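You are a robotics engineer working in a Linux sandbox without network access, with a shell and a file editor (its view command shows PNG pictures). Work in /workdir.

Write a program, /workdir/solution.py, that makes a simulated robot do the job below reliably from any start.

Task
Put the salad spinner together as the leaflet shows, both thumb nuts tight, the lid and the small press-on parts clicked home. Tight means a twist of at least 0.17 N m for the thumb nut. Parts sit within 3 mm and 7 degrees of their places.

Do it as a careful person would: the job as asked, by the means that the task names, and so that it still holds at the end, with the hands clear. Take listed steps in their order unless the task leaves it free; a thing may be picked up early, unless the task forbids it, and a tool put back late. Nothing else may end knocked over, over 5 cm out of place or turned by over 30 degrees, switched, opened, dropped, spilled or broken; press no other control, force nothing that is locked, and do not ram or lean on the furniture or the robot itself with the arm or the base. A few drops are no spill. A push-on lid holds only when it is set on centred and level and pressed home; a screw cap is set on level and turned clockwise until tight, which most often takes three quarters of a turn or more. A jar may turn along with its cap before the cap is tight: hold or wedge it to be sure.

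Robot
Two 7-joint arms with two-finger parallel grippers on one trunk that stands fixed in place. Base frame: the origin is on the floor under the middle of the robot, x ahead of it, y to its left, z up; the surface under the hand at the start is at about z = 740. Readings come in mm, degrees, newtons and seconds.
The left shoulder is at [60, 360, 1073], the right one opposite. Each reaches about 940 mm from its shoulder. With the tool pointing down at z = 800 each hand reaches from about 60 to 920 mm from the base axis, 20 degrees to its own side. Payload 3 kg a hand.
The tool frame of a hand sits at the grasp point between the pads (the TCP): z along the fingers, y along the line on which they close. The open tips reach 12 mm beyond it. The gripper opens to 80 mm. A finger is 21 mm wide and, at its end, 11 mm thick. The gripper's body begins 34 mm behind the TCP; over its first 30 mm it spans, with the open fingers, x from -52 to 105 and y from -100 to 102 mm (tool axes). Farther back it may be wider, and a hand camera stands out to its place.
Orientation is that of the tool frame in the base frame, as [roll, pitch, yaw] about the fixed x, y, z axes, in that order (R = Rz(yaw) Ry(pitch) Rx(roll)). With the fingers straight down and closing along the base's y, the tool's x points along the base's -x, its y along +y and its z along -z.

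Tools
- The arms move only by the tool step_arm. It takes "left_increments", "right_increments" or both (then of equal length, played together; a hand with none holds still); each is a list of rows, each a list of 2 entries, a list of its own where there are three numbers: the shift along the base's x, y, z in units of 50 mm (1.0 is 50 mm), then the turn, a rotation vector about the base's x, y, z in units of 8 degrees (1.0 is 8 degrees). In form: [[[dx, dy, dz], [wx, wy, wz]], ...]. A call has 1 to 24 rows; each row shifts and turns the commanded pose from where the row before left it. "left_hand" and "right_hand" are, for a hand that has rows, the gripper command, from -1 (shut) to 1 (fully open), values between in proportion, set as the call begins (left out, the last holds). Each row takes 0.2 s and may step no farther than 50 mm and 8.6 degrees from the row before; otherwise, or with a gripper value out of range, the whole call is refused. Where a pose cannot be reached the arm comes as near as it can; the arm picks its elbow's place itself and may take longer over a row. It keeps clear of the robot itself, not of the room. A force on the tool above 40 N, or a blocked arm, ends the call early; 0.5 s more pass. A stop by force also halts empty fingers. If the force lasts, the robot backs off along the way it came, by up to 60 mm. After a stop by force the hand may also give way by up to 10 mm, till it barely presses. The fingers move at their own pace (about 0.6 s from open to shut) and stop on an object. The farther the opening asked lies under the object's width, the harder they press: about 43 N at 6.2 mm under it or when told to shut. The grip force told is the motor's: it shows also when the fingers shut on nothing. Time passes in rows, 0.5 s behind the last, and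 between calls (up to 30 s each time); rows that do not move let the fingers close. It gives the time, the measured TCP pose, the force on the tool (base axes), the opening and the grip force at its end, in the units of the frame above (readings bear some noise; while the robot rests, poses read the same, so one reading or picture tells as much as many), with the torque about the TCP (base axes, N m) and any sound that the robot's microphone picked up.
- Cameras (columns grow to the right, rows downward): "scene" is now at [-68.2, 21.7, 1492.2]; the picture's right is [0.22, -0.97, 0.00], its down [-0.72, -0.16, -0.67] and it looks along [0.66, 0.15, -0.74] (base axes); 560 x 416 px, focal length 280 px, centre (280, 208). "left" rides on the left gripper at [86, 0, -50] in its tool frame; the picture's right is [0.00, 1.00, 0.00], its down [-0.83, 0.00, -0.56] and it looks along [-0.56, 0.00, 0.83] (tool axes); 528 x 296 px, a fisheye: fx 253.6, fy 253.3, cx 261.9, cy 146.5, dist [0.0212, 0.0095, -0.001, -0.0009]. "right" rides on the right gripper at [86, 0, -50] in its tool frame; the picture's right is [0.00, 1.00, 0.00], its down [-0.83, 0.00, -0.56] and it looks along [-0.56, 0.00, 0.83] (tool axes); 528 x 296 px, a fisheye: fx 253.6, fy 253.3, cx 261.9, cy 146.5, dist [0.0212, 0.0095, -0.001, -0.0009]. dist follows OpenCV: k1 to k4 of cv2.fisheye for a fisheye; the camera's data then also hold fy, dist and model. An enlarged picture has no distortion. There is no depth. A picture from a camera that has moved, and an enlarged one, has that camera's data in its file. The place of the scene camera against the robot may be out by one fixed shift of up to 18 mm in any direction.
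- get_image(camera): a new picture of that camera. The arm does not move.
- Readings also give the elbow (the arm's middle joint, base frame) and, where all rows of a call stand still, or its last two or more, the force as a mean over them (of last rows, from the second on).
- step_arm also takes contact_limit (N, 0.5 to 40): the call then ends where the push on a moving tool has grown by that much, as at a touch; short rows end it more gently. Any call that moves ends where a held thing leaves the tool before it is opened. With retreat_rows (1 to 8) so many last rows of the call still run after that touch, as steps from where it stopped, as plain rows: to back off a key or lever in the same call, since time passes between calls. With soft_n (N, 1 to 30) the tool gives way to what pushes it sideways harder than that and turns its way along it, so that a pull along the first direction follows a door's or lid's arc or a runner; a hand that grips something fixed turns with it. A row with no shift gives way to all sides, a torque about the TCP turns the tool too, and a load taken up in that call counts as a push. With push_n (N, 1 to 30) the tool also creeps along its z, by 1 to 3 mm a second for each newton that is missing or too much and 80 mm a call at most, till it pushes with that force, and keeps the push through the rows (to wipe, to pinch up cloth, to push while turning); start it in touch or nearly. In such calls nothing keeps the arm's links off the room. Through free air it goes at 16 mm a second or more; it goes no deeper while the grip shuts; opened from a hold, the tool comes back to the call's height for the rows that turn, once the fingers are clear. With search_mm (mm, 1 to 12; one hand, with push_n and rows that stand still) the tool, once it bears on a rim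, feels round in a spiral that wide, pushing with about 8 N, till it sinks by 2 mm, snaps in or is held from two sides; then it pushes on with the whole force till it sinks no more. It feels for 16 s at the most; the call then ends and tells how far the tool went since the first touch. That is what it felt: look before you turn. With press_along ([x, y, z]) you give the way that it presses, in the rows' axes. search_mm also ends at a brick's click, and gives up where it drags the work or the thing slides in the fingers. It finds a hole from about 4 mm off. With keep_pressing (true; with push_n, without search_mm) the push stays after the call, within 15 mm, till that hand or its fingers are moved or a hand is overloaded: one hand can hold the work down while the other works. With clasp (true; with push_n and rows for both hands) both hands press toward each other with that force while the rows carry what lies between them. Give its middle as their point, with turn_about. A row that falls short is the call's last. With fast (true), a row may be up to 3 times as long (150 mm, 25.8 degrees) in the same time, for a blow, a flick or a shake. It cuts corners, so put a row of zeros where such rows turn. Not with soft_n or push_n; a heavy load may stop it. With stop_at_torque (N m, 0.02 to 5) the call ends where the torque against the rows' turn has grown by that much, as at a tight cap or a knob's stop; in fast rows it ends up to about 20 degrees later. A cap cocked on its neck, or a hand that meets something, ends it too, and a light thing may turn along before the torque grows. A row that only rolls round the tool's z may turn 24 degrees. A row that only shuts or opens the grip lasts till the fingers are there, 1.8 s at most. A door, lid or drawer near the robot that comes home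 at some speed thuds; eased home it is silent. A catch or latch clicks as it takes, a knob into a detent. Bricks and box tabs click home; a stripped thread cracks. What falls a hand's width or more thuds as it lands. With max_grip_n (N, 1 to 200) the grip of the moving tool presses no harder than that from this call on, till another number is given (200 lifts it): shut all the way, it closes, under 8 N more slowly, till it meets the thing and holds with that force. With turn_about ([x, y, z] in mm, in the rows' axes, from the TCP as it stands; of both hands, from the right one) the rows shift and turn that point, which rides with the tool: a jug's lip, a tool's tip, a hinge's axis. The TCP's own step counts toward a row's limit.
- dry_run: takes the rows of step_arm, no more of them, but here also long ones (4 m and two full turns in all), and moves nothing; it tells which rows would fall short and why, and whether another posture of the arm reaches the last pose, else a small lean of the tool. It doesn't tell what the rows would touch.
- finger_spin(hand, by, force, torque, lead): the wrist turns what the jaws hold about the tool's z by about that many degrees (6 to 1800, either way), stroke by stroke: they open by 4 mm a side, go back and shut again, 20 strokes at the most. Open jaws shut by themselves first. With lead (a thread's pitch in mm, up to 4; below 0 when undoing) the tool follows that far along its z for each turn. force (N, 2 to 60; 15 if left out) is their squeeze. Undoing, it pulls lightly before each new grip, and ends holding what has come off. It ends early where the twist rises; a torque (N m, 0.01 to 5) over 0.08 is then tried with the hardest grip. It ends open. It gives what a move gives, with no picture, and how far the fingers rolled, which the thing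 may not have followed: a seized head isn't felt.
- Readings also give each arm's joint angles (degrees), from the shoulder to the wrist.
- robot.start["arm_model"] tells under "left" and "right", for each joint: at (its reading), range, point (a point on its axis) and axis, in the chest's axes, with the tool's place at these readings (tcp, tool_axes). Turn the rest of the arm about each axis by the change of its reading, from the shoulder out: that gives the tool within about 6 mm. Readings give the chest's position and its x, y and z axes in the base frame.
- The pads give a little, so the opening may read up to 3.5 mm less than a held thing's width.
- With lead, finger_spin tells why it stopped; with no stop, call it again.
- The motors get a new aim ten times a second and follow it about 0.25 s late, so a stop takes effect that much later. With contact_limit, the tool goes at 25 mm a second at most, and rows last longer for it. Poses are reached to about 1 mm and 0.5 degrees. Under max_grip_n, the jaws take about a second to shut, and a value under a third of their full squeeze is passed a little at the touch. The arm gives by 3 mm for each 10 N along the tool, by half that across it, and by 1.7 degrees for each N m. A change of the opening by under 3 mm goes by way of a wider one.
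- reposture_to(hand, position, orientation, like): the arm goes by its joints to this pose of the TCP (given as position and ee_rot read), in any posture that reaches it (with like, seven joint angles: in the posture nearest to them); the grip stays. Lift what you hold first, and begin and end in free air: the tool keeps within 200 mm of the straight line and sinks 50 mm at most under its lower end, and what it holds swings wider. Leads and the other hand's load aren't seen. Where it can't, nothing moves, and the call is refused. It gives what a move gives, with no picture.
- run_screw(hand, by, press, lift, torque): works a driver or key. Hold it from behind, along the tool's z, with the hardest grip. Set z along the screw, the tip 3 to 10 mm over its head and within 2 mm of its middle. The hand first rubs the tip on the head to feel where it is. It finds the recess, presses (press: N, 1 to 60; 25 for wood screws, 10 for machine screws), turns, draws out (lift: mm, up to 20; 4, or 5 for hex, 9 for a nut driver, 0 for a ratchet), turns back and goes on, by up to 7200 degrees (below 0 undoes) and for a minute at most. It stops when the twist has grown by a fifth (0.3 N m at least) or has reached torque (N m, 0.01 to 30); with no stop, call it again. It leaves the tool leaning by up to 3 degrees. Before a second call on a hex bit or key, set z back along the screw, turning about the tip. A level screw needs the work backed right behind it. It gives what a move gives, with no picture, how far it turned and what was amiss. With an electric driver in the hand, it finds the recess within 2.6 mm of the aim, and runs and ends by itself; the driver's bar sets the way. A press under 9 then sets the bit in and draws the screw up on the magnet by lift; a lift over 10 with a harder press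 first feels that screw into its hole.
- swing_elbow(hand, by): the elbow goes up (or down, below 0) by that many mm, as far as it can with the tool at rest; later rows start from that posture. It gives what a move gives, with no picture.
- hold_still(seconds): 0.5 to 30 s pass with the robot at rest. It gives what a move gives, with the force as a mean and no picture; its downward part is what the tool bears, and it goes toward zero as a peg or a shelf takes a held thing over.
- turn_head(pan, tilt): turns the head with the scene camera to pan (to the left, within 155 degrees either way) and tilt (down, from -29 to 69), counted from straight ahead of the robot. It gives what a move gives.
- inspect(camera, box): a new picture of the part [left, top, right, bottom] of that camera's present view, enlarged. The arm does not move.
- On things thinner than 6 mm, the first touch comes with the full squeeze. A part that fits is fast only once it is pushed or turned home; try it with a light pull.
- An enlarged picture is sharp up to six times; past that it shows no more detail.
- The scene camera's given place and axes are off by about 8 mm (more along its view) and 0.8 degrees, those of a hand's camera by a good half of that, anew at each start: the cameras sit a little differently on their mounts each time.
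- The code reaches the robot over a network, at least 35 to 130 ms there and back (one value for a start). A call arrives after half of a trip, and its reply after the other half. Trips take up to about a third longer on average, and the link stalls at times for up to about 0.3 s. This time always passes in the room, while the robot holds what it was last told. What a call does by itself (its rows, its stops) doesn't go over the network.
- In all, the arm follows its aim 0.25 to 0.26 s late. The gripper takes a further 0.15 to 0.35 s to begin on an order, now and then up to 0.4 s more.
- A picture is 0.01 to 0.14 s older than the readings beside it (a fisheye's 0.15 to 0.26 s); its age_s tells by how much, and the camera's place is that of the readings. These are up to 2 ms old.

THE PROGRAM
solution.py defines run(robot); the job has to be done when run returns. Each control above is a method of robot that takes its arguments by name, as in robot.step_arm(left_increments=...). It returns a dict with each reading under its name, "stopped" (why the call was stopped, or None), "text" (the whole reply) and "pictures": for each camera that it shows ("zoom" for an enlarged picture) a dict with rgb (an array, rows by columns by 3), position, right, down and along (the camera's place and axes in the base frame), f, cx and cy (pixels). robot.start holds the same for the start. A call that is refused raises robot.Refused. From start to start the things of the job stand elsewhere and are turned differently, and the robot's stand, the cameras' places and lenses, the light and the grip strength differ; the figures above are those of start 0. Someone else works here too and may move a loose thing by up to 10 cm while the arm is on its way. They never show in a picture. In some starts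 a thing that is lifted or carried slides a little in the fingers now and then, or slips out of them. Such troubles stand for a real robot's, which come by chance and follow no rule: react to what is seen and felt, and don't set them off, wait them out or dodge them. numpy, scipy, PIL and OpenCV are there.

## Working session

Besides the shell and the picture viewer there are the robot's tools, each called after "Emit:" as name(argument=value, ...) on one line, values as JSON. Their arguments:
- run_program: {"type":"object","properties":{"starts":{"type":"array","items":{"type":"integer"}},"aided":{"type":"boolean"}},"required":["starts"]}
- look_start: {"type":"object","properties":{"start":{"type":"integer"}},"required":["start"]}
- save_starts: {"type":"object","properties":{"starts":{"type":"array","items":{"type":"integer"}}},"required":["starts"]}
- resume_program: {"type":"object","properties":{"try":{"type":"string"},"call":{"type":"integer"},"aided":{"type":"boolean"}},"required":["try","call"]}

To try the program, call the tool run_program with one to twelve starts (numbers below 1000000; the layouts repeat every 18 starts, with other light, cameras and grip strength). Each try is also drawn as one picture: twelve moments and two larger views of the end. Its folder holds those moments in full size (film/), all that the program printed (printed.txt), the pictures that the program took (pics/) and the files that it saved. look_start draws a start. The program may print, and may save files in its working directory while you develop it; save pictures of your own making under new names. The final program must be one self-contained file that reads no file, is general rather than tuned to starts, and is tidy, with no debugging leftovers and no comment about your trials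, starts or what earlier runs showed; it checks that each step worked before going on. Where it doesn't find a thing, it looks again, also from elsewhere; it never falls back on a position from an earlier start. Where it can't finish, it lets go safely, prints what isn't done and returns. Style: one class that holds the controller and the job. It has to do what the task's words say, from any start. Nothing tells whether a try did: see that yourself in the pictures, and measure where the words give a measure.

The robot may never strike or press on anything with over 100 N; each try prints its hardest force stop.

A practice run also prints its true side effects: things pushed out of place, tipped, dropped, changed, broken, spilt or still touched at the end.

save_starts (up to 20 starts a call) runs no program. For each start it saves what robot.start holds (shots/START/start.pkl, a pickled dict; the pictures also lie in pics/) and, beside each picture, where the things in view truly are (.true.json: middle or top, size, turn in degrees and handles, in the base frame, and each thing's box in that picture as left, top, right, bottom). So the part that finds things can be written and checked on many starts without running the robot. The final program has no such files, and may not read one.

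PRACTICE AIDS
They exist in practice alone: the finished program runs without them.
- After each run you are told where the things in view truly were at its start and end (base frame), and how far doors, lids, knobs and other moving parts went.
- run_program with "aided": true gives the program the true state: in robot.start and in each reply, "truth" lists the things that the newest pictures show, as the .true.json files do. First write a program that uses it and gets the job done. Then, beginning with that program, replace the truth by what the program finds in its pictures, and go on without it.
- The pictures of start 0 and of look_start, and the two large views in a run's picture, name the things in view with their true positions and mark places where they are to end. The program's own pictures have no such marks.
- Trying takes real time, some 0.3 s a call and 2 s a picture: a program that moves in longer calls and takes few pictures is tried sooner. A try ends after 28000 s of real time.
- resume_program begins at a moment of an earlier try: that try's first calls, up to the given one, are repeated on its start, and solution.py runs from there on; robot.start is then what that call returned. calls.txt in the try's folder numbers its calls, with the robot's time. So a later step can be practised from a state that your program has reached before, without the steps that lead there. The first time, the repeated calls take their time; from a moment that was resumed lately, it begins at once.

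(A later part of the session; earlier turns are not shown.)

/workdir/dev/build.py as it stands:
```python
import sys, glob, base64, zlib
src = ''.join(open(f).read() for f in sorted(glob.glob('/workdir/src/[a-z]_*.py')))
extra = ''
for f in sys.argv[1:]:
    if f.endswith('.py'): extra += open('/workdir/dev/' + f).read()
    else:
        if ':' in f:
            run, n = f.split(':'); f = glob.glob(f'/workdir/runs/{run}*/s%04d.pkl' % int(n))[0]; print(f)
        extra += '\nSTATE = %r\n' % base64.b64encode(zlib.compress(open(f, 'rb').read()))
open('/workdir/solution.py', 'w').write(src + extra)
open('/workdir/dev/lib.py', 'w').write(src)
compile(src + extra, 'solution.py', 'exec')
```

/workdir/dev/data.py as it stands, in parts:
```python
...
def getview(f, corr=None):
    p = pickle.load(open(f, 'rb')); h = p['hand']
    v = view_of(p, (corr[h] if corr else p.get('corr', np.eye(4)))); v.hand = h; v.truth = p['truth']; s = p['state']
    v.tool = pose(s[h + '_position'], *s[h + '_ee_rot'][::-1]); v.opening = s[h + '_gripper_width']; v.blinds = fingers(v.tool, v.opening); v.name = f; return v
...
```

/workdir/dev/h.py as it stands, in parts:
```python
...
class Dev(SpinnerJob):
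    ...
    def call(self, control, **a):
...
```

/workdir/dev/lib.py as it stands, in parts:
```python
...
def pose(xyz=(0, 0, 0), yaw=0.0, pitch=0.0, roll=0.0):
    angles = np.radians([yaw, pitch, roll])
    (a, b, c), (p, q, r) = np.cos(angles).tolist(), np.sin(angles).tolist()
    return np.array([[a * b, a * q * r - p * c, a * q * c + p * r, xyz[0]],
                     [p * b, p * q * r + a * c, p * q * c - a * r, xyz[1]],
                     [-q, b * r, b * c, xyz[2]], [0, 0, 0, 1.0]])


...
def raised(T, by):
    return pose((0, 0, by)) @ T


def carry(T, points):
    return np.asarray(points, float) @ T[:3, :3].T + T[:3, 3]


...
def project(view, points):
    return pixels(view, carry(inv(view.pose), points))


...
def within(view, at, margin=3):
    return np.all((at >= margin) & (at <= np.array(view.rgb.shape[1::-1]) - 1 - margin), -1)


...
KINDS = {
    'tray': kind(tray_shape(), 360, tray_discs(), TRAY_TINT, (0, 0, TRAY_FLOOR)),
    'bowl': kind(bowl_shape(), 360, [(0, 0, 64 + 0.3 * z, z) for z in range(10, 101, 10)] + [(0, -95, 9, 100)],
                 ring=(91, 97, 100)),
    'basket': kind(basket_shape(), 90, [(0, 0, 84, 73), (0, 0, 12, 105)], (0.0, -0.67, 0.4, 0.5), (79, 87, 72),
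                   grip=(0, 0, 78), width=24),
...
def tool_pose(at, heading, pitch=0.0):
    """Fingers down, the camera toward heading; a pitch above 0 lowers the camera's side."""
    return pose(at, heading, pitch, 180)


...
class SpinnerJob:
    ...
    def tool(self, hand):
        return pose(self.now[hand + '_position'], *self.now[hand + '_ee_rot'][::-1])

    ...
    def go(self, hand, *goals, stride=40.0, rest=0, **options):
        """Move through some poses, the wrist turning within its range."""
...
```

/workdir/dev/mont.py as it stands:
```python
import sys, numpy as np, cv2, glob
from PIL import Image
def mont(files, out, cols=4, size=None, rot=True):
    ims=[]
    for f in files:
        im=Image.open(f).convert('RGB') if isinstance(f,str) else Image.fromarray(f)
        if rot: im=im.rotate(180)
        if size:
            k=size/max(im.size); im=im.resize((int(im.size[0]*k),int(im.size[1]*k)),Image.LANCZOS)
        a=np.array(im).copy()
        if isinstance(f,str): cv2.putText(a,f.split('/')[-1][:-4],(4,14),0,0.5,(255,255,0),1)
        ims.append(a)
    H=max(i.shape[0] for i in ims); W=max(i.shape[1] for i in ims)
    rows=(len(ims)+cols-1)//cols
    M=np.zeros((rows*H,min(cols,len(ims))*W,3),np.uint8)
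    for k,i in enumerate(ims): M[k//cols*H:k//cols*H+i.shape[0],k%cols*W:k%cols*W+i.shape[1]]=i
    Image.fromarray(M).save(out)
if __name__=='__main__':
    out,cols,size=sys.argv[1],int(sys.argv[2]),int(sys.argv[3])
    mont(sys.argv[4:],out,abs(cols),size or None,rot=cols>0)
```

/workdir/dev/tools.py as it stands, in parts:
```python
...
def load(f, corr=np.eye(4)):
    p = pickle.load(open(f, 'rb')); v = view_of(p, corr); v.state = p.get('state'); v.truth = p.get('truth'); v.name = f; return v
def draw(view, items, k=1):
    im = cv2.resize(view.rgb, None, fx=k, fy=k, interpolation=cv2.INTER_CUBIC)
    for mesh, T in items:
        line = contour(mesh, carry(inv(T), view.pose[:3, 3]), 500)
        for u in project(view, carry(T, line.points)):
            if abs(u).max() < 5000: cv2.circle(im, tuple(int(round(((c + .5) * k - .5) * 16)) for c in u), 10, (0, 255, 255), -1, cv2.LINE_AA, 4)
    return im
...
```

Emit:
run_program(starts=[0,2,4,11,13,17], aided=true)

```text
start 0: the program ran to its end; ended at 665 s after 325 calls; force stops 0; side effects: none; picture: runs/037_start0/film.png
truly, at the start (base frame, mm): spinner bowl middle [566.0, 288.0, 790.0], turned 83.0 degrees; pivot bush middle [653.0, -65.0, 752.0], turned -131.0 degrees; spinner basket middle [757.0, 531.0, 792.0], turned -91.0 degrees; small gear middle [623.0, -221.0, 745.0], turned -13.0 degrees; idler gear middle [601.0, 114.0, 745.0], turned 67.0 degrees; large gear middle [660.0, 6.0, 768.0], turned -90.0 degrees; gear cover middle [745.0, -64.0, 758.0], turned -90.0 degrees; spinner crank middle [523.0, -245.0, 753.0], turned 53.0 degrees; spinner lid middle [541.0, 525.0, 778.0], turned 3.0 degrees; thumb nut middle [725.0, 136.0, 747.0], turned -64.0 degrees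; thumb nut middle [483.0, 96.0, 747.0], turned 175.0 degrees; brake button middle [821.0, -114.0, 751.0], turned 180.0 degrees; drain stopper middle [478.0, 144.0, 751.0], turned 56.0 degrees; axle cap middle [455.0, -128.0, 746.0], turned 134.0 degrees; spinner grip middle [846.0, 8.0, 750.0], turned 94.0 degrees; gear tray middle [645.0, -64.0, 749.0], turned -90.0 degrees
truly, at the end (base frame, mm): spinner bowl middle [566.0, 288.0, 790.0], turned 83.0 degrees; pivot bush middle [562.0, 289.0, 756.0], turned -56.0 degrees; spinner basket middle [562.0, 289.0, 802.0], turned -118.0 degrees; small gear middle [561.0, 289.0, 850.0], turned 152.0 degrees; idler gear middle [543.0, 309.0, 850.0], turned 12.0 degrees; large gear middle [569.0, 346.0, 869.0], turned -96.0 degrees; gear cover middle [745.0, -64.0, 758.0], turned -90.0 degrees; spinner crank middle [523.0, -245.0, 753.0], turned 53.0 degrees; spinner lid middle [561.0, 288.0, 866.0], turned 82.0 degrees; thumb nut middle [725.0, 136.0, 747.0], turned -64.0 degrees; thumb nut middle [483.0, 96.0, 747.0], turned 175.0 degrees; brake button middle [821.0, -114.0, 751.0], turned 180.0 degrees; drain stopper middle [478.0, 144.0, 751.0], turned 56.0 degrees; axle cap middle [455.0, -128.0, 746.0], turned 134.0 degrees; spinner grip middle [846.0, 8.0, 750.0], turned 94.0 degrees; gear tray middle [645.0, -64.0, 749.0], turned -90.0 degrees
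#47 bush: the bush is no longer where it was
#176 idler gear: there is no room to fit the idler gear
#214 idler gear: there is no room to fit the idler gear
#299 cover: the fingers met something on their way to the cover
#324 cover step_arm was refused: row 1 steps farther than a row can; nothing moved

start 2: the program ran to its end; ended at 473 s after 227 calls; force stops 4, the hardest at 49 N; side effects: none; picture: runs/037_start2/film.png
truly, at the start (base frame, mm): spinner bowl middle [645.0, 186.0, 790.0], turned -90.0 degrees; pivot bush middle [595.0, -95.0, 752.0], turned -12.0 degrees; spinner basket middle [793.0, 653.0, 792.0], turned -16.0 degrees; small gear middle [777.0, -299.0, 745.0], turned -67.0 degrees; idler gear middle [812.0, 98.0, 745.0], turned 141.0 degrees; large gear middle [724.0, -20.0, 768.0], turned -89.0 degrees; gear cover middle [810.0, -89.0, 758.0], turned -89.0 degrees; spinner crank middle [633.0, -316.0, 753.0], turned 133.0 degrees; spinner lid middle [705.0, 403.0, 778.0], turned -91.0 degrees; thumb nut middle [505.0, -101.0, 747.0], turned 77.0 degrees; thumb nut middle [567.0, -259.0, 747.0], turned 106.0 degrees; brake button middle [800.0, 261.0, 751.0], turned 152.0 degrees; drain stopper middle [688.0, -150.0, 755.0], turned -13.0 degrees; axle cap middle [513.0, 109.0, 746.0], turned -76.0 degrees; spinner grip middle [578.0, -187.0, 759.0], turned -87.0 degrees; gear tray middle [710.0, -91.0, 749.0], turned -89.0 degrees
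truly, at the end (base frame, mm): spinner bowl middle [645.0, 183.0, 790.0], turned -86.0 degrees; pivot bush middle [649.0, 183.0, 756.0], turned -23.0 degrees; spinner basket middle [650.0, 183.0, 802.0], turned -55.0 degrees; small gear middle [610.0, -81.0, 749.0], turned -81.0 degrees; idler gear middle [812.0, 98.0, 745.0], turned 141.0 degrees; large gear middle [724.0, -20.0, 768.0], turned -89.0 degrees; gear cover middle [810.0, -89.0, 758.0], turned -89.0 degrees; spinner crank middle [633.0, -316.0, 753.0], turned 133.0 degrees; spinner lid middle [649.0, 183.0, 866.0], turned -86.0 degrees; thumb nut middle [505.0, -101.0, 747.0], turned 77.0 degrees; thumb nut middle [567.0, -259.0, 747.0], turned 106.0 degrees; brake button middle [800.0, 261.0, 751.0], turned 152.0 degrees; drain stopper middle [688.0, -150.0, 755.0], turned -13.0 degrees; axle cap middle [513.0, 109.0, 746.0], turned -76.0 degrees; spinner grip middle [578.0, -187.0, 759.0], turned -87.0 degrees; gear tray middle [710.0, -91.0, 749.0], turned -89.0 degrees
#64 basket: the basket is no longer where it was
#155 small gear: the small gear does not go home
#201 small gear: the fingers met something on their way to the small gear
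small gear: the right arm was stopped: stopped in row 5 (left hand): the force on the tool passed its limit at 49 N (the readings are from after the stop) (hand on the other arm); the commanded pose is now the measured one
small gear: the right arm was stopped: stopped in row 5 (right hand): the force on the tool passed its limit at 40 N (the readings are from after the stop) (hand on the other arm); the commanded pose is now the measured one
small gear: the right arm was stopped: stopped in row 6 (left hand): the force on the tool passed its limit at 40 N (the readings are from after the stop) (hand on the other arm); the commanded pose is now the measured one
small gear: the right arm was stopped: stopped in row 6 (right hand): the force on the tool passed its limit at 40 N (the readings are from after the stop); the commanded pose is now the measured one
Not fitted: small gear, idler gear, large gear, cover, nut 1, nut 2, button, stopper, crank, cap, grip

start 4: the program ran to its end; ended at 763 s after 486 calls; force stops 0; side effects: spinner nut is still touched; picture: runs/037_start4/film.png
truly, at the start (base frame, mm): spinner bowl middle [710.0, 198.0, 790.0], turned 175.0 degrees; pivot bush middle [623.0, -35.0, 752.0], turned -3.0 degrees; spinner basket middle [846.0, 476.0, 792.0], turned 8.0 degrees; small gear middle [550.0, -39.0, 749.0], turned -173.0 degrees; idler gear middle [607.0, -301.0, 745.0], turned 139.0 degrees; large gear middle [532.0, 280.0, 764.0], turned -124.0 degrees; gear cover middle [745.0, -114.0, 758.0], turned -90.0 degrees; spinner crank middle [505.0, 75.0, 753.0], turned -112.0 degrees; spinner lid middle [615.0, 449.0, 778.0], turned -94.0 degrees; thumb nut middle [616.0, 29.0, 747.0], turned -9.0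 degrees; thumb nut middle [621.0, -152.0, 751.0], turned 21.0 degrees; brake button middle [507.0, -130.0, 755.0], turned 90.0 degrees; drain stopper middle [662.0, -310.0, 751.0], turned 20.0 degrees; axle cap middle [663.0, -32.0, 750.0], turned -177.0 degrees; spinner grip middle [514.0, -184.0, 759.0], turned 65.0 degrees; gear tray middle [645.0, -114.0, 749.0], turned -90.0 degrees
truly, at the end (base frame, mm): spinner bowl middle [702.0, 180.0, 790.0], turned -174.0 degrees; pivot bush middle [702.0, 175.0, 756.0], turned -14.0 degrees; spinner basket middle [701.0, 175.0, 802.0], turned -20.0 degrees; small gear middle [702.0, 175.0, 850.0], turned -111.0 degrees; idler gear middle [685.0, 154.0, 850.0], turned -122.0 degrees; large gear middle [644.0, 172.0, 869.0], turned -90.0 degrees; gear cover middle [687.0, 183.0, 859.0], turned -177.0 degrees; spinner crank middle [505.0, 75.0, 753.0], turned -112.0 degrees; spinner lid middle [702.0, 175.0, 866.0], turned -177.0 degrees; thumb nut middle [754.0, 178.0, 873.0], turned 172.0 degrees; thumb nut middle [621.0, -152.0, 751.0], turned 21.0 degrees; brake button middle [507.0, -130.0, 755.0], turned 90.0 degrees; drain stopper middle [662.0, -310.0, 751.0], turned 20.0 degrees; axle cap middle [663.0, -32.0, 750.0], turned -177.0 degrees; spinner grip middle [514.0, -184.0, 759.0], turned 65.0 degrees; spinner leaflet middle [999.0, 75.0, 873.0], turned -87.0 degrees
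#198 large gear: the large gear does not sit at home
~~~~~~~~~^^^^^^
  File "solution.py", line 1404, in screw_on
    snug = not self.roll(wrist_turn('left', self.tool('left')) - self.stroke(name)[1], 11.7, push_n=4, stop_at_torque=0.1)
                                                                 ~~~~~~~~~~~^^^^^^
  File "solution.py", line 1124, in stroke
    return turns[runs == 1 + np.argmax(np.bincount(runs)[1:])][[0, -1]]
                             ~~~~~~~~~^^^^^^^^^^^^^^^^^^^^^^^
    return _wrapfunc(a, 'argmax', axis=axis, out=out, **kwds)
    return bound(*args, **kwds)
ValueError: attempt to get argmax of an empty sequence

start 11: the program ran to its end; ended at 375 s after 208 calls; force stops 0; side effects: none; picture: runs/037_start11/film.png
truly, at the start (base frame, mm): spinner bowl middle [677.0, 218.0, 790.0], turned 3.0 degrees; pivot bush middle [509.0, -178.0, 752.0], turned -166.0 degrees; spinner basket middle [784.0, 561.0, 792.0], turned 80.0 degrees; small gear middle [434.0, 237.0, 745.0], turned -46.0 degrees; idler gear middle [434.0, 173.0, 745.0], turned -96.0 degrees; large gear middle [805.0, -32.0, 764.0], turned -165.0 degrees; gear cover middle [695.0, -114.0, 758.0], turned -90.0 degrees; spinner crank middle [425.0, 100.0, 753.0], turned 174.0 degrees; spinner lid middle [532.0, 480.0, 778.0], turned 22.0 degrees; thumb nut middle [617.0, -142.0, 751.0], turned -163.0 degrees; thumb nut middle [409.0, -119.0, 747.0], turned 90.0 degrees; brake button middle [788.0, -154.0, 751.0], turned 114.0 degrees; drain stopper middle [664.0, -231.0, 755.0], turned 9.0 degrees; axle cap middle [473.0, -268.0, 746.0], turned -130.0 degrees; spinner grip middle [587.0, -282.0, 755.0], turned 16.0 degrees; gear tray middle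 [595.0, -114.0, 749.0], turned -90.0 degrees
truly, at the end (base frame, mm): spinner bowl middle [677.0, 218.0, 790.0], turned 4.0 degrees; pivot bush middle [676.0, 222.0, 756.0], turned -105.0 degrees; spinner basket middle [676.0, 221.0, 802.0], turned 79.0 degrees; small gear middle [434.0, 237.0, 745.0], turned -46.0 degrees; idler gear middle [434.0, 173.0, 745.0], turned -96.0 degrees; large gear middle [805.0, -32.0, 764.0], turned -165.0 degrees; gear cover middle [695.0, -114.0, 758.0], turned -90.0 degrees; spinner crank middle [425.0, 100.0, 753.0], turned 174.0 degrees; spinner lid middle [676.0, 224.0, 871.0], turned -3.0 degrees; thumb nut middle [617.0, -142.0, 751.0], turned -163.0 degrees; thumb nut middle [409.0, -119.0, 747.0], turned 90.0 degrees; brake button middle [788.0, -154.0, 751.0], turned 114.0 degrees; drain stopper middle [664.0, -231.0, 755.0], turned 9.0 degrees; axle cap middle [473.0, -268.0, 746.0], turned -130.0 degrees; spinner grip middle [587.0, -282.0, 755.0], turned 16.0 degrees; spinner leaflet middle [955.0, 186.0, 873.0], turned -90.0 degrees
#109 lid: the lid does not sit at home
#133 lid: the lid does not sit at home
#157 lid: the lid does not sit at home
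#183 lid: the lid does not sit at home
#208 lid the lid does not sit at home

start 13: the program ran to its end; ended at 619 s after 441 calls; force stops 0; side effects: spinner nut is still touched; picture: runs/037_start13/film.png
truly, at the start (base frame, mm): spinner bowl middle [574.0, 295.0, 790.0], turned -97.0 degrees; pivot bush middle [605.0, -163.0, 748.0], turned 7.0 degrees; spinner basket middle [775.0, 627.0, 792.0], turned 7.0 degrees; small gear middle [643.0, -34.0, 749.0], turned 88.0 degrees; idler gear middle [646.0, 51.0, 749.0], turned -174.0 degrees; large gear middle [804.0, 183.0, 764.0], turned 76.0 degrees; gear cover middle [745.0, -14.0, 758.0], turned -90.0 degrees; spinner crank middle [783.0, 312.0, 753.0], turned -36.0 degrees; spinner lid middle [552.0, 540.0, 778.0], turned 90.0 degrees; thumb nut middle [713.0, 230.0, 747.0], turned -6.0 degrees; thumb nut middle [548.0, 141.0, 747.0], turned -84.0 degrees; brake button middle [571.0, -211.0, 751.0], turned -153.0 degrees; drain stopper middle [664.0, 162.0, 751.0], turned -2.0 degrees; axle cap middle [458.0, -54.0, 746.0], turned 144.0 degrees; spinner grip middle [640.0, 90.0, 759.0], turned 37.0 degrees; gear tray middle [645.0, -14.0, 749.0], turned -90.0 degrees
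truly, at the end (base frame, mm): spinner bowl middle [578.0, 306.0, 790.0], turned -97.0 degrees; pivot bush middle [582.0, 305.0, 756.0], turned -97.0 degrees; spinner basket middle [582.0, 305.0, 802.0], turned -27.0 degrees; small gear middle [582.0, 305.0, 850.0], turned -117.0 degrees; idler gear middle [600.0, 286.0, 850.0], turned 25.0 degrees; large gear middle [575.0, 248.0, 869.0], turned 63.0 degrees; gear cover middle [572.0, 293.0, 859.0], turned -97.0 degrees; spinner crank middle [783.0, 312.0, 753.0], turned -36.0 degrees; spinner lid middle [582.0, 306.0, 866.0], turned -97.0 degrees; thumb nut middle [713.0, 230.0, 747.0], turned -6.0 degrees; thumb nut middle [588.0, 357.0, 873.0], turned -102.0 degrees; brake button middle [571.0, -211.0, 751.0], turned -153.0 degrees; drain stopper middle [664.0, 162.0, 751.0], turned -2.0 degrees; axle cap middle [458.0, -54.0, 746.0], turned 144.0 degrees; spinner grip middle [640.0, 90.0, 759.0], turned 37.0 degrees; red napkin middle [616.0, -546.0, 762.0]
~~~~~~~~~^^^^^^
  File "solution.py", line 1404, in screw_on
    snug = not self.roll(wrist_turn('left', self.tool('left')) - self.stroke(name)[1], 11.7, push_n=4, stop_at_torque=0.1)
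                                                                 ~~~~~~~~~~~^^^^^^
  File "solution.py", line 1124, in stroke
    return turns[runs == 1 + np.argmax(np.bincount(runs)[1:])][[0, -1]]
                             ~~~~~~~~~^^^^^^^^^^^^^^^^^^^^^^^
    return _wrapfunc(a, 'argmax', axis=axis, out=out, **kwds)
    return bound(*args, **kwds)
ValueError: attempt to get argmax of an empty sequence

start 17: the program ran to its end; ended at 446 s after 198 calls; force stops 0; side effects: none; picture: runs/037_start17/film.png
truly, at the start (base frame, mm): spinner bowl middle [625.0, 275.0, 790.0], turned -125.0 degrees; pivot bush middle [524.0, -78.0, 752.0], turned 87.0 degrees; spinner basket middle [846.0, 701.0, 792.0], turned 54.0 degrees; small gear middle [648.0, -96.0, 749.0], turned -135.0 degrees; idler gear middle [531.0, 27.0, 749.0], turned 52.0 degrees; large gear middle [821.0, 358.0, 764.0], turned -7.0 degrees; gear cover middle [753.0, 16.0, 758.0], turned -96.0 degrees; spinner crank middle [625.0, 24.0, 757.0], turned 71.0 degrees; spinner lid middle [573.0, 620.0, 778.0], turned 81.0 degrees; thumb nut middle [452.0, 119.0, 747.0], turned -142.0 degrees; thumb nut middle [519.0, -178.0, 747.0], turned 174.0 degrees; brake button middle [465.0, 34.0, 751.0], turned -18.0 degrees; drain stopper middle [571.0, -132.0, 755.0], turned 0.0 degrees; axle cap middle [455.0, 194.0, 746.0], turned 134.0 degrees; spinner grip middle [704.0, -104.0, 759.0], turned -63.0 degrees; gear tray middle [645.0, -14.0, 749.0], turned -90.0 degrees
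truly, at the end (base frame, mm): spinner bowl middle [626.0, 274.0, 790.0], turned -125.0 degrees; pivot bush middle [630.0, 272.0, 756.0], turned 73.0 degrees; spinner basket middle [631.0, 272.0, 802.0], turned 27.0 degrees; small gear middle [648.0, -96.0, 749.0], turned -135.0 degrees; idler gear middle [531.0, 27.0, 749.0], turned 52.0 degrees; large gear middle [821.0, 358.0, 764.0], turned -7.0 degrees; gear cover middle [753.0, 16.0, 758.0], turned -96.0 degrees; spinner crank middle [625.0, 24.0, 757.0], turned 71.0 degrees; spinner lid middle [573.0, 620.0, 778.0], turned 81.0 degrees; thumb nut middle [452.0, 119.0, 747.0], turned -142.0 degrees; thumb nut middle [519.0, -178.0, 747.0], turned 174.0 degrees; brake button middle [465.0, 34.0, 751.0], turned -18.0 degrees; drain stopper middle [571.0, -132.0, 755.0], turned 0.0 degrees; axle cap middle [455.0, 194.0, 746.0], turned 134.0 degrees; spinner grip middle [704.0, -104.0, 759.0], turned -63.0 degrees; red napkin middle [616.0, -547.0, 762.0]
#107 basket: the basket does not sit at home
#129 basket: there is no room to take the basket
#151 basket: there is no room to take the basket
#176 basket: the basket is no longer where it was
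#198 basket there is no room to take the basket
```

```bash
cd /workdir; cat > dev/lg.py <<'EOF'
"""lg.py RUN_start a-b [a-b ...] [/regex]  compact log"""
import sys, re, glob
run = glob.glob('/workdir/runs/%s*' % sys.argv[1] if '_' not in sys.argv[1] else '/workdir/runs/%s_start%s' % tuple(sys.argv[1].split('_')))[0]
rs = [tuple(map(int, a.split('-'))) for a in sys.argv[2:] if a[0] != '/']; pat = [a[1:] for a in sys.argv[2:] if a[0] == '/']
for l in open(run + '/log.txt'):
    m = re.match(r'#(\d+)', l)
    if not m: continue
    n = int(m[1])
    if rs and not any(a <= n <= b for a, b in rs): continue
    if pat and not re.search(pat[0], l): continue
    if not pat and re.search(r'settle<|SAVED|inspect|travel<park', l): continue
    l = re.sub(r' \d+s ', ' ', l, 1); l = re.sub(r'(\w+(<\w+)?)(<[\w<]*)? \[', r'\1 [', l, 1); l = re.sub(r'\.0\b', '', l); l = re.sub(r'(-?\d{3})\.\d\b(?=[,\]] ?[^\[]*\] F)', r'\1', l)
    if 'roll' not in l: l = re.sub(r' M \[[^]]*\]', '', l)
    l = re.sub(r"\{'stopped': 'stopped in row (\d+) \(\w+ hand\): the force on the tool changed[^']*'", r'TOUCH\1{', l); l = re.sub(r"'hardest press of base, trunk or arm so far'", 'hp', l)
    l = re.sub(r'\s+', ' ', l).replace(', ', ' ').replace('[ ', '[').replace(' ]', ']').replace(' 0. 0.]', ']').replace('. ', ' ').replace('{}', '')
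    print(l[:190])
EOF
python dev/lg.py 037_0 45-47 172-176 295-299 322-324; echo; python dev/lg.py 037_2 62-64 143-156 197-203
```

```text
#45 l travel<fetch [653.2 -67.5 828.6] [179 0 29.7] F [0.3 -0.1 0.4] w 26 
#46 l travel<fetch [652.8 -64.1 805.2] [-180 0 30.2] F [-0.4 0.8 0.1] w 26 
#47 locate cap [651.7 -56.3 744 -0.1] moved [-1.6 8.9 0 0 0 -0.1] score 0.01 300 
#47 locate cap [668 -65.3 754 -179.3 90 0.] moved [8.2 -0.1 0 -0 -0 0.7] score 0.01 400 
#47 locate nut 1 [650.5 -56.4 744 0.] moved [-2.8 8.8 0 0.] score 0.01 333 
#47 locate nut 1 [667.2 -66.4 754.8 178.1 90 0.] moved [6.9 -1.2 0 -0 0 -1.9] score 0.01 351 
#47 locate bush [650.1 -68 744 0.] moved [-3.2 -2.7 0 0.] score 0.01 286 
#47 locate bush [664.2 -71.6 752 -166.2 90 0.] moved [3.1 -6.3 0 0 0 13.8] score 0.01 400 
#47 locate stopper [657.2 -72.4 744 -0.2] moved [3.9 -7.1 0 0 0 -0.2] score 0.01 284 
#47 locate stopper [665.9 -68.6 749.9 -165 60 0.] moved [3.1 -3.4 0 0 0 15.] score 0.01 323 
#47 locate nut 1 [650.5 -56.4 744 0.] moved [-2.8 8.8 0 0.] score 0.01 333 
#47 locate nut 1 [667.2 -66.4 754.8 178.1 90 0.] moved [6.9 -1.2 0 -0 0 -1.9] score 0.01 351 
#47 FAILED bush the bush is no longer where it was [([568 -33 752] [744 760] -135 0)] 
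#173 l sink<grasp [602.4 113.6 761.6] [180 0 -112.8] F [-0.9 -0.5 0.7] w 44.1 
#175 l sink<grasp [601 114.3 755.7] [180 0 -112.8] F [0.4 0.8 0.5] w 44.1 
#176 l squeeze<close_on [601 114.3 755.7] [180 0 -112.8] F [-0.6 0.7 0.4] w 33.2 
#176 FAILED idler gear there is no room to fit the idler gear [([601 114 745] [740 750] 67 0)] 
#298 l sink<grasp [734.1 -5.4 939.8] [179 14.5 86.8] F [0.1 0.1 0.5] w 30 
#299 l sink<grasp [734.1 -5.6 937.2] [179 14.5 86.8] F [-0.5 -0.5 -0.4] w 30 
#299 FAILED cover the fingers met something on their way to the cover [([745 -64 758] [744 771] -90 0)] 
#322 l travel<fetch [751.9 48.1 952.9] [179 3.6 107.2] F [-0.5 -0.1 0.2] w 30.3 
#323 l travel<fetch [752.3 47.1 948.6] [179 3.7 107.7] F [0.8 0.3 -0.5] w 30.3 
#324 locate cover [753.7 -48.4 744 -90.1] moved [0.3 0.5 0 0 0 89.9] score 0.84 386 
#324 FAILED cover step_arm was refused: row 1 steps farther than a row can; nothing moved [([745 -64 758] [744 771] -90 0)] 
#324 cpu 109.341501874 

#62 l travel<fetch [793.4 651.8 895.8] [-179 -8.1 14.7] F [0 0.3 0.8] w 34.6 
#63 l travel<fetch [792.3 653.2 880.1] [-179 -8.1 15.2] F [0.1 0.3 -0.3] w 34.6 
#64 locate basket [791.2 646.2 740.1 0.4 -0.3 0.] moved [-1.9 -6 0.1 0 -0.3 0.6] score 0.17 329 
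#64 FAILED basket the basket is no longer where it was [([854 670 792] [740 844] -17 0)] 
#143 locate small gear [611 -79.7 744 74.8] moved [1 0.3 0 0 0 -15.2] score 0.60 285 
#144 l sink<grasp [611.3 -79.7 764.2] [180 -0.1 57.1] F [-0.6 0 -0.8] w 38.6 
#145 l sink<grasp [611.2 -80.1 759] [-179 0.2 56.6] F [0.3 -0.6 -0.1] w 38.6 
#146 l squeeze<close_on [611.2 -80.1 759] [-179 0.2 56.6] F [-0.2 0.1 -0.2] w 28.3 
#147 l travel<bring [610.6 -80.8 789] [-179 0.2 56.6] F [1.8 -0.4 -1.2] w 28.3 
#148 l travel<bring [648.5 186.5 954.3] [179 0.3 146.3] F [-0.8 0 0.7] w 28.3 
#149 l travel<bring [648.6 186.7 937.8] [-179 0.1 146.2] F [-0.3 0.6 0] w 28.3 
#150 l travel<bring [649.2 186.4 882.2] [-179 0.1 146.2] F [-0.5 0.2 -0.3] w 28.3 
#151 locate small gear [649.3 186.2 867.5 164.3 -0.6 -0.2] moved [0.6 0 0.3 0.4 0.4 -0.2] score 0.62 249 
#151 locate lid [648.8 186.4 828 -89.8] moved [-0.4 0.2 0 0.] score 0.76 269 
#151 locate basket [647.9 186.5 749.6 -27.6] moved [0 0 0 0 0 -12.] score 0.00 0 
#152 l sink<bring [647.7 187 872.4] [-179 0.8 146.3] F [-0.2 0.5 0.5] w 28.3 
#153 l sink<work_in [648 186.5 870] [-179 0.9 146.2] F [-0.1 0.9 0.1] w 28.3 TOUCH3 
#154 l work_in<insert [648.2 186.3 866.8] [-179 1.2 146.2] F [1.6 -1.1 3.7] w 28.3 
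#155 l work_in<insert [648.8 185.7 864.9] [-178 1.9 143.7] F [-1.7 -4.1 9] w 28.3 {'the left tool went since the first touch': [0.4 -0.8 -2]} 
#155 FAILED small gear the small gear does not go home [([649 185 855] [848 862] -18 7)] 
#156 l travel<put_down [648.3 186.9 890.4] [-178 1.9 143.7] F [0.7 -0.5 0] w 28.3 
#200 l sink<grasp [617.4 -52.3 930.6] [179 -1.1 -24.1] F [-0.3 0.1 0.4] w 38.8 
#201 l sink<grasp [618.3 -51.9 921.1] [179 -1.1 -24.1] F [0.8 -0.7 0.2] w 38.8 
#201 FAILED small gear the fingers met something on their way to the small gear [([610 -81 749] [744 754] -81 0)] 
#203 r travel<from_above [502.1 -121.2 992.6] [-179 -23 10] F [-2.5 -3.9 2.8] w 80 /workdir/dev/lg.py:12: DeprecationWarning: 'count' is passed as positional argument
  l = re.sub(r' \d+s ', ' ', l, 1); l = re.sub(r'(\w+(<\w+)?)(<[\w<]*)? \[', r'\1 [', l, 1); l = re.sub(r'\.0\b', '', l); l = re.sub(r'(-?\d{3})\.\d\b(?=[,\]] ?[^\[]*\] F)', r'\1', l)
/workdir/dev/lg.py:12: DeprecationWarning: 'count' is passed as positional argument
  l = re.sub(r' \d+s ', ' ', l, 1); l = re.sub(r'(\w+(<\w+)?)(<[\w<]*)? \[', r'\1 [', l, 1); l = re.sub(r'\.0\b', '', l); l = re.sub(r'(-?\d{3})\.\d\b(?=[,\]] ?[^\[]*\] F)', r'\1', l)
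```

```bash
cd /workdir; sed -i "s/l, 1); l = re.sub(r'(\\\\w+(<\\\\w+)?)(<\[\\\\w<\]\*)? \\\\\[', r'\\\\1 \[', l, 1)/l, count=1); l = re.sub(r'(\\\\w+(<\\\\w+)?)(<[\\\\w<]*)? \\\\[', r'\\\\1 [', l, count=1)/; s/(-?\\\\d{3})\\\\.\\\\d\\\\b(?=/(-?\\\\d{9})\\\\.\\\\d\\\\b(?=/" dev/lg.py; python dev/lg.py 037_2 158-203 '/travel|PLAN' | cut -c1-150 | grep -v "from_above" ; python dev/lg.py 037_2 172-190 '/from_above' | grep -v inspect | cut -c1-120; python dev/lg.py 037_0 285-297 '/travel|PLAN' | cut -c1-150; python - <<'EOF'
import pickle,glob
for r,ids in (('037_start2',(150,200)),('037_start0',(285,300))):
  for f in sorted(glob.glob(f'/workdir/runs/{r}/p????.pkl')):
    if ids[0]<=int(f[-8:-4])<=ids[1]:
        s=pickle.load(open(f,'rb'))['state']; print(f[-8:-4], s['left_joint angles'], s['left_elbow'], s['right_joint angles'])
EOF
```

```text
#158 l travel<put_down [609.5 -79.6 939.6] [179.8 1.8 81.5] F [-0.3 0.1 0.6] w 28.3 
#159 l travel<put_down [609.9 -78.8 784.9] [-179.7 1.9 81.5] F [-1.3 -0.1 0.7] w 28.3 
#163 l travel<park [610.1 -80.3 790.9] [179.7 2.1 81.3] F [0 -0.5 0.1] w 42.3 
#164 l travel<park [400.4 518.4 1079.8] [-179.8 0.1 120.1] F [0.3 1.2 -0.1] w 42.3 
#173 r travel<park [400.6 -519.9 1079.8] [180 0.1 -120.3] F [0.2 -0.1 -0.2] w 80 
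#185 PLAN small gear [611.1 -81.4 744 171.2] cost 0 ('left' array([611.1 -81.4 759  -26.8 0  180.]) (0 0) None) 
#186 l travel<fetch [615.8 -52.5 950.7] [-179.7 -1.1 -24.4] F [0.2 -0.8 0] w 38.8 
#187 l travel<fetch [616.3 -52.5 950.5] [-179.7 -1.1 -24.4] F [-0.3 0 -0.3] w 38.8 
#188 l travel<fetch [617.7 -52 941.5] [179.8 -1.3 -24.3] F [-0.1 0 0] w 38.8 
#202 l travel<park [619.5 -51.6 941.8] [179.9 -1.1 -23.5] F [0 -0.6 0.4] w 38.8 
#173 r travel<park [400.6 -519.9 1079.8] [180 0.1 -120.3] F [0.2 -0.1 -0.2] w 80 
#174 l travel<from_above [508.4 152.1 983.8] [-180 -23.9 -15] F [0.3 0.2 -0.1] w 79.9 
#176 l travel<from_above [759.7 149.8 985] [-180 -24.2 -6.5] F [-0.1 0.4 0.1] w 79.9 
#178 l travel<from_above [759.3 389.4 984.4] [-179.9 -23.9 12.3] F [-0.2 -0.6 0.2] w 79.9 
#180 l travel<from_above [508.9 390.1 985.5] [-180 -24.2 13.8] F [0.2 0.2 0] w 79.9 
#182 l travel<from_above [508.9 620.7 983.6] [179.9 -23.8 39.9] F [0.3 -0.1 0] w 79.9 
#184 l travel<from_above [759.8 618.5 983.4] [180 -24 30.7] F [0.8 -0.1 0.4] w 79.9 
#285 l travel<fetch [732.7 -5.4 949.2] [179.9 14.5 86.3] F [-0.5 -0.1 0.2] w 30 
#286 l travel<fetch [733.6 -5.1 946.3] [179.9 14.5 86.3] F [1 0.1 0.3] w 30 
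0151 [68.6, 43.6, -57.9, 110.1, 47.0, 53.9, -46.5] [218.2, 156.1, 1272.9] [-52.0, -33.7, 24.2, 147.2, 14.7, 65.1, -97.4]
0166 [36.2, -52.1, -51.2, 144.9, -38.9, 77.5, -51.1] [-80.3, 539.2, 1307.3] [-11.6, -5.4, 43.1, 146.3, -3.7, 14.0, -165.4]
0168 [36.2, -52.1, -51.2, 144.9, -38.9, 77.5, -51.1] [-80.3, 539.2, 1307.3] [-6.8, 35.0, 33.0, 95.0, -37.7, 35.4, -146.4]
0170 [36.2, -52.1, -51.2, 144.9, -38.9, 77.5, -51.1] [-80.3, 539.2, 1307.3] [-24.6, 25.4, 28.9, 108.2, -31.9, 28.4, -147.3]
0172 [36.1, -52.1, -51.2, 144.9, -38.9, 77.5, -51.1] [-80.3, 539.2, 1307.3] [-20.8, -17.6, 28.5, 159.2, 11.5, 13.3, -176.4]
0175 [98.9, -30.8, -76.9, 145.7, -67.6, 33.6, -121.5] [160.2, 489.7, 1351.1] [-58.0, -35.7, 29.7, 147.0, 18.4, 66.0, -100.8]
0177 [146.3, -47.9, -116.6, 97.2, -66.3, 47.4, -132.2] [317.4, 442.7, 1257.5] [-58.0, -35.7, 29.7, 147.0, 18.4, 66.0, -100.7]
0179 [124.4, -41.0, -118.2, 105.0, -62.0, 42.3, -132.0] [253.9, 515.4, 1286.3] [-58.0, -35.6, 29.7, 147.0, 18.4, 66.0, -100.7]
0181 [54.9, -31.8, -63.9, 153.7, -66.6, 32.0, -121.7] [42.2, 511.4, 1362.1] [-58.0, -35.6, 29.6, 147.0, 18.3, 65.9, -100.7]
0183 [50.9, -27.7, -83.2, 141.5, -64.1, 31.7, -124.0] [34.9, 517.8, 1355.3] [-57.9, -35.6, 29.6, 147.1, 18.3, 66.0, -100.7]
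0185 [111.9, -50.3, -117.4, 93.0, -66.5, 49.1, -133.3] [229.2, 582.3, 1244.7] [-57.8, -35.6, 29.6, 147.1, 18.3, 66.0, -100.7]
0189 [163.5, -80.9, -89.1, 87.2, -81.7, 90.4, -133.5] [381.1, 368.6, 1124.0] [-57.8, -35.6, 29.5, 147.1, 18.3, 66.0, -100.6]
0287 [163.7, -84.4, -89.3, 68.8, -75.5, 81.7, -41.5] [384.7, 369.4, 1104.0] [-60.7, -36.9, 32.1, 147.0, 20.5, 66.8, -102.6]
```

```bash
cd /workdir; python dev/lg.py 037_11 40-109 '/found (bowl|lid|basket)|locate (bowl|lid|basket)|FITTED|FAILED|work_in|press' | cut -c1-160; echo; python dev/lg.py 037_17 40-107 '/found (bowl|basket)|locate (bowl|basket)|FITTED|FAILED|work_in' | cut -c1-160; echo; python dev/lg.py 037_4 192-199 | cut -c1-150; for s in 0 2 4 13; do python dev/lg.py 037_$s '/found bowl|locate bowl|FITTED (basket|lid)' | cut -c1-150| head -5; done
```

```text
#42 found lid [531.7 479.7 740 22.3] 
#42 found bowl [676.9 220.9 740 -2.7] 
#42 found basket [783.7 560.6 740 -0.5] 
#57 locate bowl [677.2 222.2 740 -2.8] moved [0.3 1.4 0 0 0 -0.1] score 0.46 352 
#62 FITTED bush clicked False [676.9 222.5 748.3 57.4] [([677 222 756] [748 764] -108 0)] 
#66 locate basket [784.1 561.1 740.6 -1.5 0 -0.] moved [0.4 0.5 0.6 -0 0 -1.1] score 0.73 367 
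#76 locate basket [677.1 222.9 859.6 -1.1 -0.6 -0.3] moved [0.8 0.3 0 0.1 -0.6 1.3] score 0.58 274 
#82 l sink<work_in [678.1 222.1 828.2] [179.8 0.8 11] F [1.1 0.4 1.3] w 23.1 TOUCH9 
#85 locate basket [676.8 221.9 750.1 -3.4 -0.1 0.4] moved [-0.4 -0.3 0.5 0.4 -0.1 -0.6] score 0.70 346 
#85 FITTED basket clicked False [676.8 221.9 749.6 -3.4] [([676 221 802] [749 854] 77 0)] 
#88 locate lid [532 480.4 740 22.5] moved [0.3 0.7 0 -0 -0 -157.5] score 0.79 386 
#97 locate lid [678.2 224.5 866.8 -2.6 0 0.1] moved [0.6 0.8 0.4 -0.2 0.2 -0.1] score 0.81 318 
#99 l sink<work_in [649.7 283 868.4] [179.4 0.2 20.6] F [-0.9 0.3 -0.2] w 13.6 TOUCH11 
#100 l sink<work_in [649.1 283.7 859.9] [179.5 -0.2 21.1] F [-1.8 3.6 3.9] w 14 
#102 l press<insert [648.8 282 887.1] [-179.1 -0.4 21] F [0.3 -0.1 -0.5] w 21.8 
#103 l squeeze<press [648.9 282.2 887] [-179.1 -0.4 21] F [0 -0.1 -0.6] w 23.6 
#104 l press<insert [669.7 223.4 869.1] [180 0.1 177.6] F [-0.1 -0.5 -1] w 23.6 
#105 l sink<press [669.8 222.9 863.6] [-179.9 0.1 177.4] F [-0.1 0.6 1.6] w 23.6 TOUCH5 
#106 l sink<press [670.1 223.1 863.5] [-179.9 0.1 177.4] F [0.4 -0.1 1.8] w 23.6 TOUCH4 
#107 l sink<press [670 223.3 863.2] [-179.6 0.3 177.1] F [-0.7 -0.1 2.9] w 23.9 TOUCH6 
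#109 locate lid [676.9 220.9 832.3 -2.5 -0.4 -4.] moved [-0.2 -1.3 4.3 -4 -0.2 0.3] score 0.82 371 
#109 FAILED lid the lid does not sit at home [([677 224 871] [825 917] -3 4)] 

#63 found basket [847.8 699.4 740 59.9] 
#63 found bowl [628.2 271.9 740 -125.] 
#76 locate bowl [628.7 271.5 740 -124.7] moved [0.5 -0.4 0 0 0 0.2] score 0.43 435 
#82 FITTED bush clicked False [628.4 271.5 748.3 -14.8] [([628 272 756] [748 764] 69 0)] 
#86 locate basket [847.1 700.6 740.4 59 -0.2 -0.1] moved [-0.6 1.2 0.4 0.1 -0.2 -0.9] score 0.75 317 
#97 locate basket [627.2 272.6 859 24.3 0.5 0.6] moved [-1.7 0.6 -0.9 0.4 0.6 -1.2] score 0.52 349 
#102 l sink<work_in [629.4 272.5 834] [179.6 -24.5 -18.8] F [-0.4 0.2 -0.3] w 22.8 TOUCH8 
#103 l work_in<insert [629.4 272.1 833.9] [179.8 -24.4 -19] F [-0.8 -0.8 3.3] w 22.8 
#104 l work_in<insert [630.7 272.2 832.5] [179.7 -24.1 -19.2] F [-2.2 -0.2 8] w 22.8 {'the left tool went since the first touch': [1 0 -1.3]} 
#107 locate basket [629.2 273.9 747.1 21.8 -0.4 0.5] moved [0.5 2.3 -2.5 0.6 -0.1 -3.4] score 0.44 324 
#107 FAILED basket the basket does not sit at home [([631 272 802] [749 855] 27 0)] 

#193 l sink<work_in [650.4 197 932.7] [-179.8 0.1 52.7] F [-2.8 0.1 0.5] w 20 TOUCH4 
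#194 l work_in<insert [650.3 198 926.2] [-179.7 0 52.8] F [-2.8 0.5 0] w 20 
#195 l work_in<insert [641.6 199.6 876.5] [178.5 -0.2 53.1] F [4.7 -4.1 8.7] w 20 {'the left tool went since the first touch': [-9.2 1.7 0.4]} 
#196 l squeeze<let_go [642 198.6 876.4] [178.6 -0.2 53.1] F [0 -0.2 1.1] w 28.4 
#197 l check<insert [637.4 200.8 918.7] [180 -0.1 53.6] F [0.2 0.2 0.9] w 28.4 
#198 locate large gear [644 202.1 847.5 89.7 -0.6 -1.9] moved [-6.1 4.3 2 0.5 -1.9 7.] score 0.47 240 
#198 FAILED large gear the large gear does not sit at home [([642 201 869] [845 893] -90 0)] 
#198 INSERT large gear 
#198 PLAN large gear [644 202.1 847.5 89.7 -0.6 -1.9] cost 0 ('left' array([642.9 201.7 879.4 -15.3 0  180.]) (0 0) None) 
#199 l travel<fetch [637.1 200.5 948] [180 -0.1 53.6] F [0 -0.2 -0.4] w 28.4 
#42 found bowl [561.2 289 740 82.7] 
#84 locate bowl [562.3 288.7 740 82.5] moved [0.6 -0.1 0 0 0 0.1] score 0.40 326 
#108 FITTED basket clicked False [562.5 289 749.6 -27.6] [([562 289 802] [749 855] -119 0)] 
#127 FITTED lid clicked True [562.3 288.2 828 81.7] [([562 288 866] [827 904] 82 0)] 
#42 found bowl [648.4 185.8 740 -90.] 
#56 locate bowl [649.4 186.7 740 -89.9] moved [1 0.9 0 0 0 0.1] score 0.37 329 
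#103 FITTED basket clicked False [648.3 186.3 749.6 -15.6] [([648 186 802] [749 854] -67 0)] 
#122 FITTED lid clicked True [649.2 186.2 828 -89.8] [([649 186 866] [827 904] -90 0)] 
#42 found bowl [708.6 193.1 740 174.7] 
#57 locate bowl [708.8 193.3 740 174.8] moved [0.2 0.1 0 0 0 0.1] score 0.36 331 
#91 FITTED basket clicked False [708.6 193.6 749.6 -33.6] [([708 194 802] [749 854] -18 0)] 
#116 FITTED lid clicked True [708.6 193 828 172.8] [([709 193 866] [827 904] 173 0)] 
#42 found bowl [577.7 296.4 740 -97.6] 
#56 locate bowl [578.7 295.5 740 -97.5] moved [1.1 -1 0 0 0 0.2] score 0.51 345 
#87 FITTED basket clicked False [578.6 295 749.6 -30.5] [([579 294 802] [749 855] -21 1)] 
#112 FITTED lid clicked True [578.4 295.8 828 -97.8] [([578 295 866] [827 904] -98 0)] 
```

```bash
cd /workdir; cat > dev/e9.py <<'EOF'
def run(robot):
    j = Dev(robot); h = 'left'
    def q(tag): print(tag, '%.0fs' % j.now['clock'], np.round(j.now[h + '_joint angles']), np.round(j.now[h + '_position']))
    def swing():
        if abs(j.now[h + '_joint angles'][2]) > 20:
            try: r = j.call('swing_elbow', hand=h, by=200); q('   swung')
            except RuntimeError as e: print(str(e)[:150])
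    for at, hd, p in (((400, 520, 1080), 120, 0), ((510, 150, 984), -15, -24), ((760, 150, 984), -6, -24), ((510, 390, 984), 14, -24), ((640, 630, 1080), 120, 0), ((430, 170, 950), 0, 0), ((430, 170, 800), 0, 0), ((620, -80, 950), -24, 0)):
        j.go(h, tool_pose(at, hd, p)); q(at); swing()
    T = tool_pose((640, 630, 1080), 120); j.go(h, raised(j.tool(h), 100))
    j.call('reposture_to', hand=h, position=[640, 630, 1080], orientation=[180, 0, 120], like=[-25, 20, 0, 100, 0, 60, 0]); q('reposture')
EOF
export OMP_NUM_THREADS=1 OPENBLAS_NUM_THREADS=1; python dev/build.py h.py e9.py; cd dev; python - <<'EOF'
from data import *
import glob
fs = sorted(glob.glob('/workdir/runs/037_start11/p????.pkl'))
corr = pickle.load(open('/workdir/runs/037_start11/s0042.pkl','rb'))['correction']
ims=[]
for f in fs[4:10]:
    v = getview(f, corr); T = pose((676.9, 221.5, 740), 3.3); u = project(v, carry(T, (0, -97, 92)))
    if within(v, u, 10):
        im = draw(v, [(KINDS['bowl'].mesh, T)], 4); x, y = (u * 4).astype(int); im = cv2.copyMakeBorder(im, 150, 150, 150, 150, 0); ims.append(im[y:y + 300, x:x + 300])
mont(ims, '/workdir/v/m.png', 4, rot=False)
EOF
```

```text
(no output)
```

Emit:
run_program(starts=[2], aided=true)

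```text
start 2: the program ran to its end; ended at 29 s after 11 calls; force stops 0; side effects: none; picture: runs/038_start2/film.png
truly, at the start (base frame, mm): spinner bowl middle [645.0, 186.0, 790.0], turned -90.0 degrees; pivot bush middle [595.0, -95.0, 752.0], turned -12.0 degrees; spinner basket middle [793.0, 653.0, 792.0], turned -16.0 degrees; small gear middle [777.0, -299.0, 745.0], turned -67.0 degrees; idler gear middle [812.0, 98.0, 745.0], turned 141.0 degrees; large gear middle [724.0, -20.0, 768.0], turned -89.0 degrees; gear cover middle [810.0, -89.0, 758.0], turned -89.0 degrees; spinner crank middle [633.0, -316.0, 753.0], turned 133.0 degrees; spinner lid middle [705.0, 403.0, 778.0], turned -91.0 degrees; thumb nut middle [505.0, -101.0, 747.0], turned 77.0 degrees; thumb nut middle [567.0, -259.0, 747.0], turned 106.0 degrees; brake button middle [800.0, 261.0, 751.0], turned 152.0 degrees; drain stopper middle [688.0, -150.0, 755.0], turned -13.0 degrees; axle cap middle [513.0, 109.0, 746.0], turned -76.0 degrees; spinner grip middle [578.0, -187.0, 759.0], turned -87.0 degrees; gear tray middle [710.0, -91.0, 749.0], turned -89.0 degrees
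truly, at the end (base frame, mm): spinner bowl middle [645.0, 186.0, 790.0], turned -90.0 degrees; pivot bush middle [595.0, -95.0, 752.0], turned -12.0 degrees; spinner basket middle [793.0, 653.0, 792.0], turned -16.0 degrees; small gear middle [777.0, -299.0, 745.0], turned -67.0 degrees; idler gear middle [812.0, 98.0, 745.0], turned 141.0 degrees; large gear middle [724.0, -20.0, 768.0], turned -89.0 degrees; gear cover middle [810.0, -89.0, 758.0], turned -89.0 degrees; spinner crank middle [633.0, -316.0, 753.0], turned 133.0 degrees; spinner lid middle [705.0, 403.0, 778.0], turned -91.0 degrees; thumb nut middle [505.0, -101.0, 747.0], turned 77.0 degrees; thumb nut middle [567.0, -259.0, 747.0], turned 106.0 degrees; brake button middle [800.0, 261.0, 751.0], turned 152.0 degrees; drain stopper middle [688.0, -150.0, 755.0], turned -13.0 degrees; axle cap middle [513.0, 109.0, 746.0], turned -76.0 degrees; spinner grip middle [578.0, -187.0, 759.0], turned -87.0 degrees; gear tray middle [710.0, -91.0, 749.0], turned -89.0 degrees
(400, 520, 1080) 3s [ -3. -33. -20. 148. -12.  64. -75.] [ 399.  520. 1079.]
   swung 4s [-16. -32.  -8. 148.  -5.  63. -81.] [ 400.  520. 1080.]
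(510, 150, 984) 8s [  25.   -8.   -1.  150.  -17.   14. -156.] [510. 149. 985.]
(760, 150, 984) 10s [  18.   27.   -1.  102.   -8.   27. -163.] [758. 151. 985.]
(510, 390, 984) 13s [   7.  -16.  -14.  159.  -26.   14. -149.] [509. 389. 983.]
(640, 630, 1080) 16s [ -8.  18. -19.  94.   6.  70. -89.] [ 644.  631. 1081.]
(430, 170, 950) 20s [  23.  -12.    4.  152.    1.   39. -154.] [430. 171. 950.]
(430, 170, 800) 21s [  23.   14.    3.  152.   -2.   14. -151.] [430. 171. 799.]
(620, -80, 950) 24s [  31.   36.    9.   84.   -6.   60. -162.] [620. -81. 951.]
reposture 29s [-80.  33.  69.  95. -32.  75. -66.] [ 640.  630. 1080.]
```

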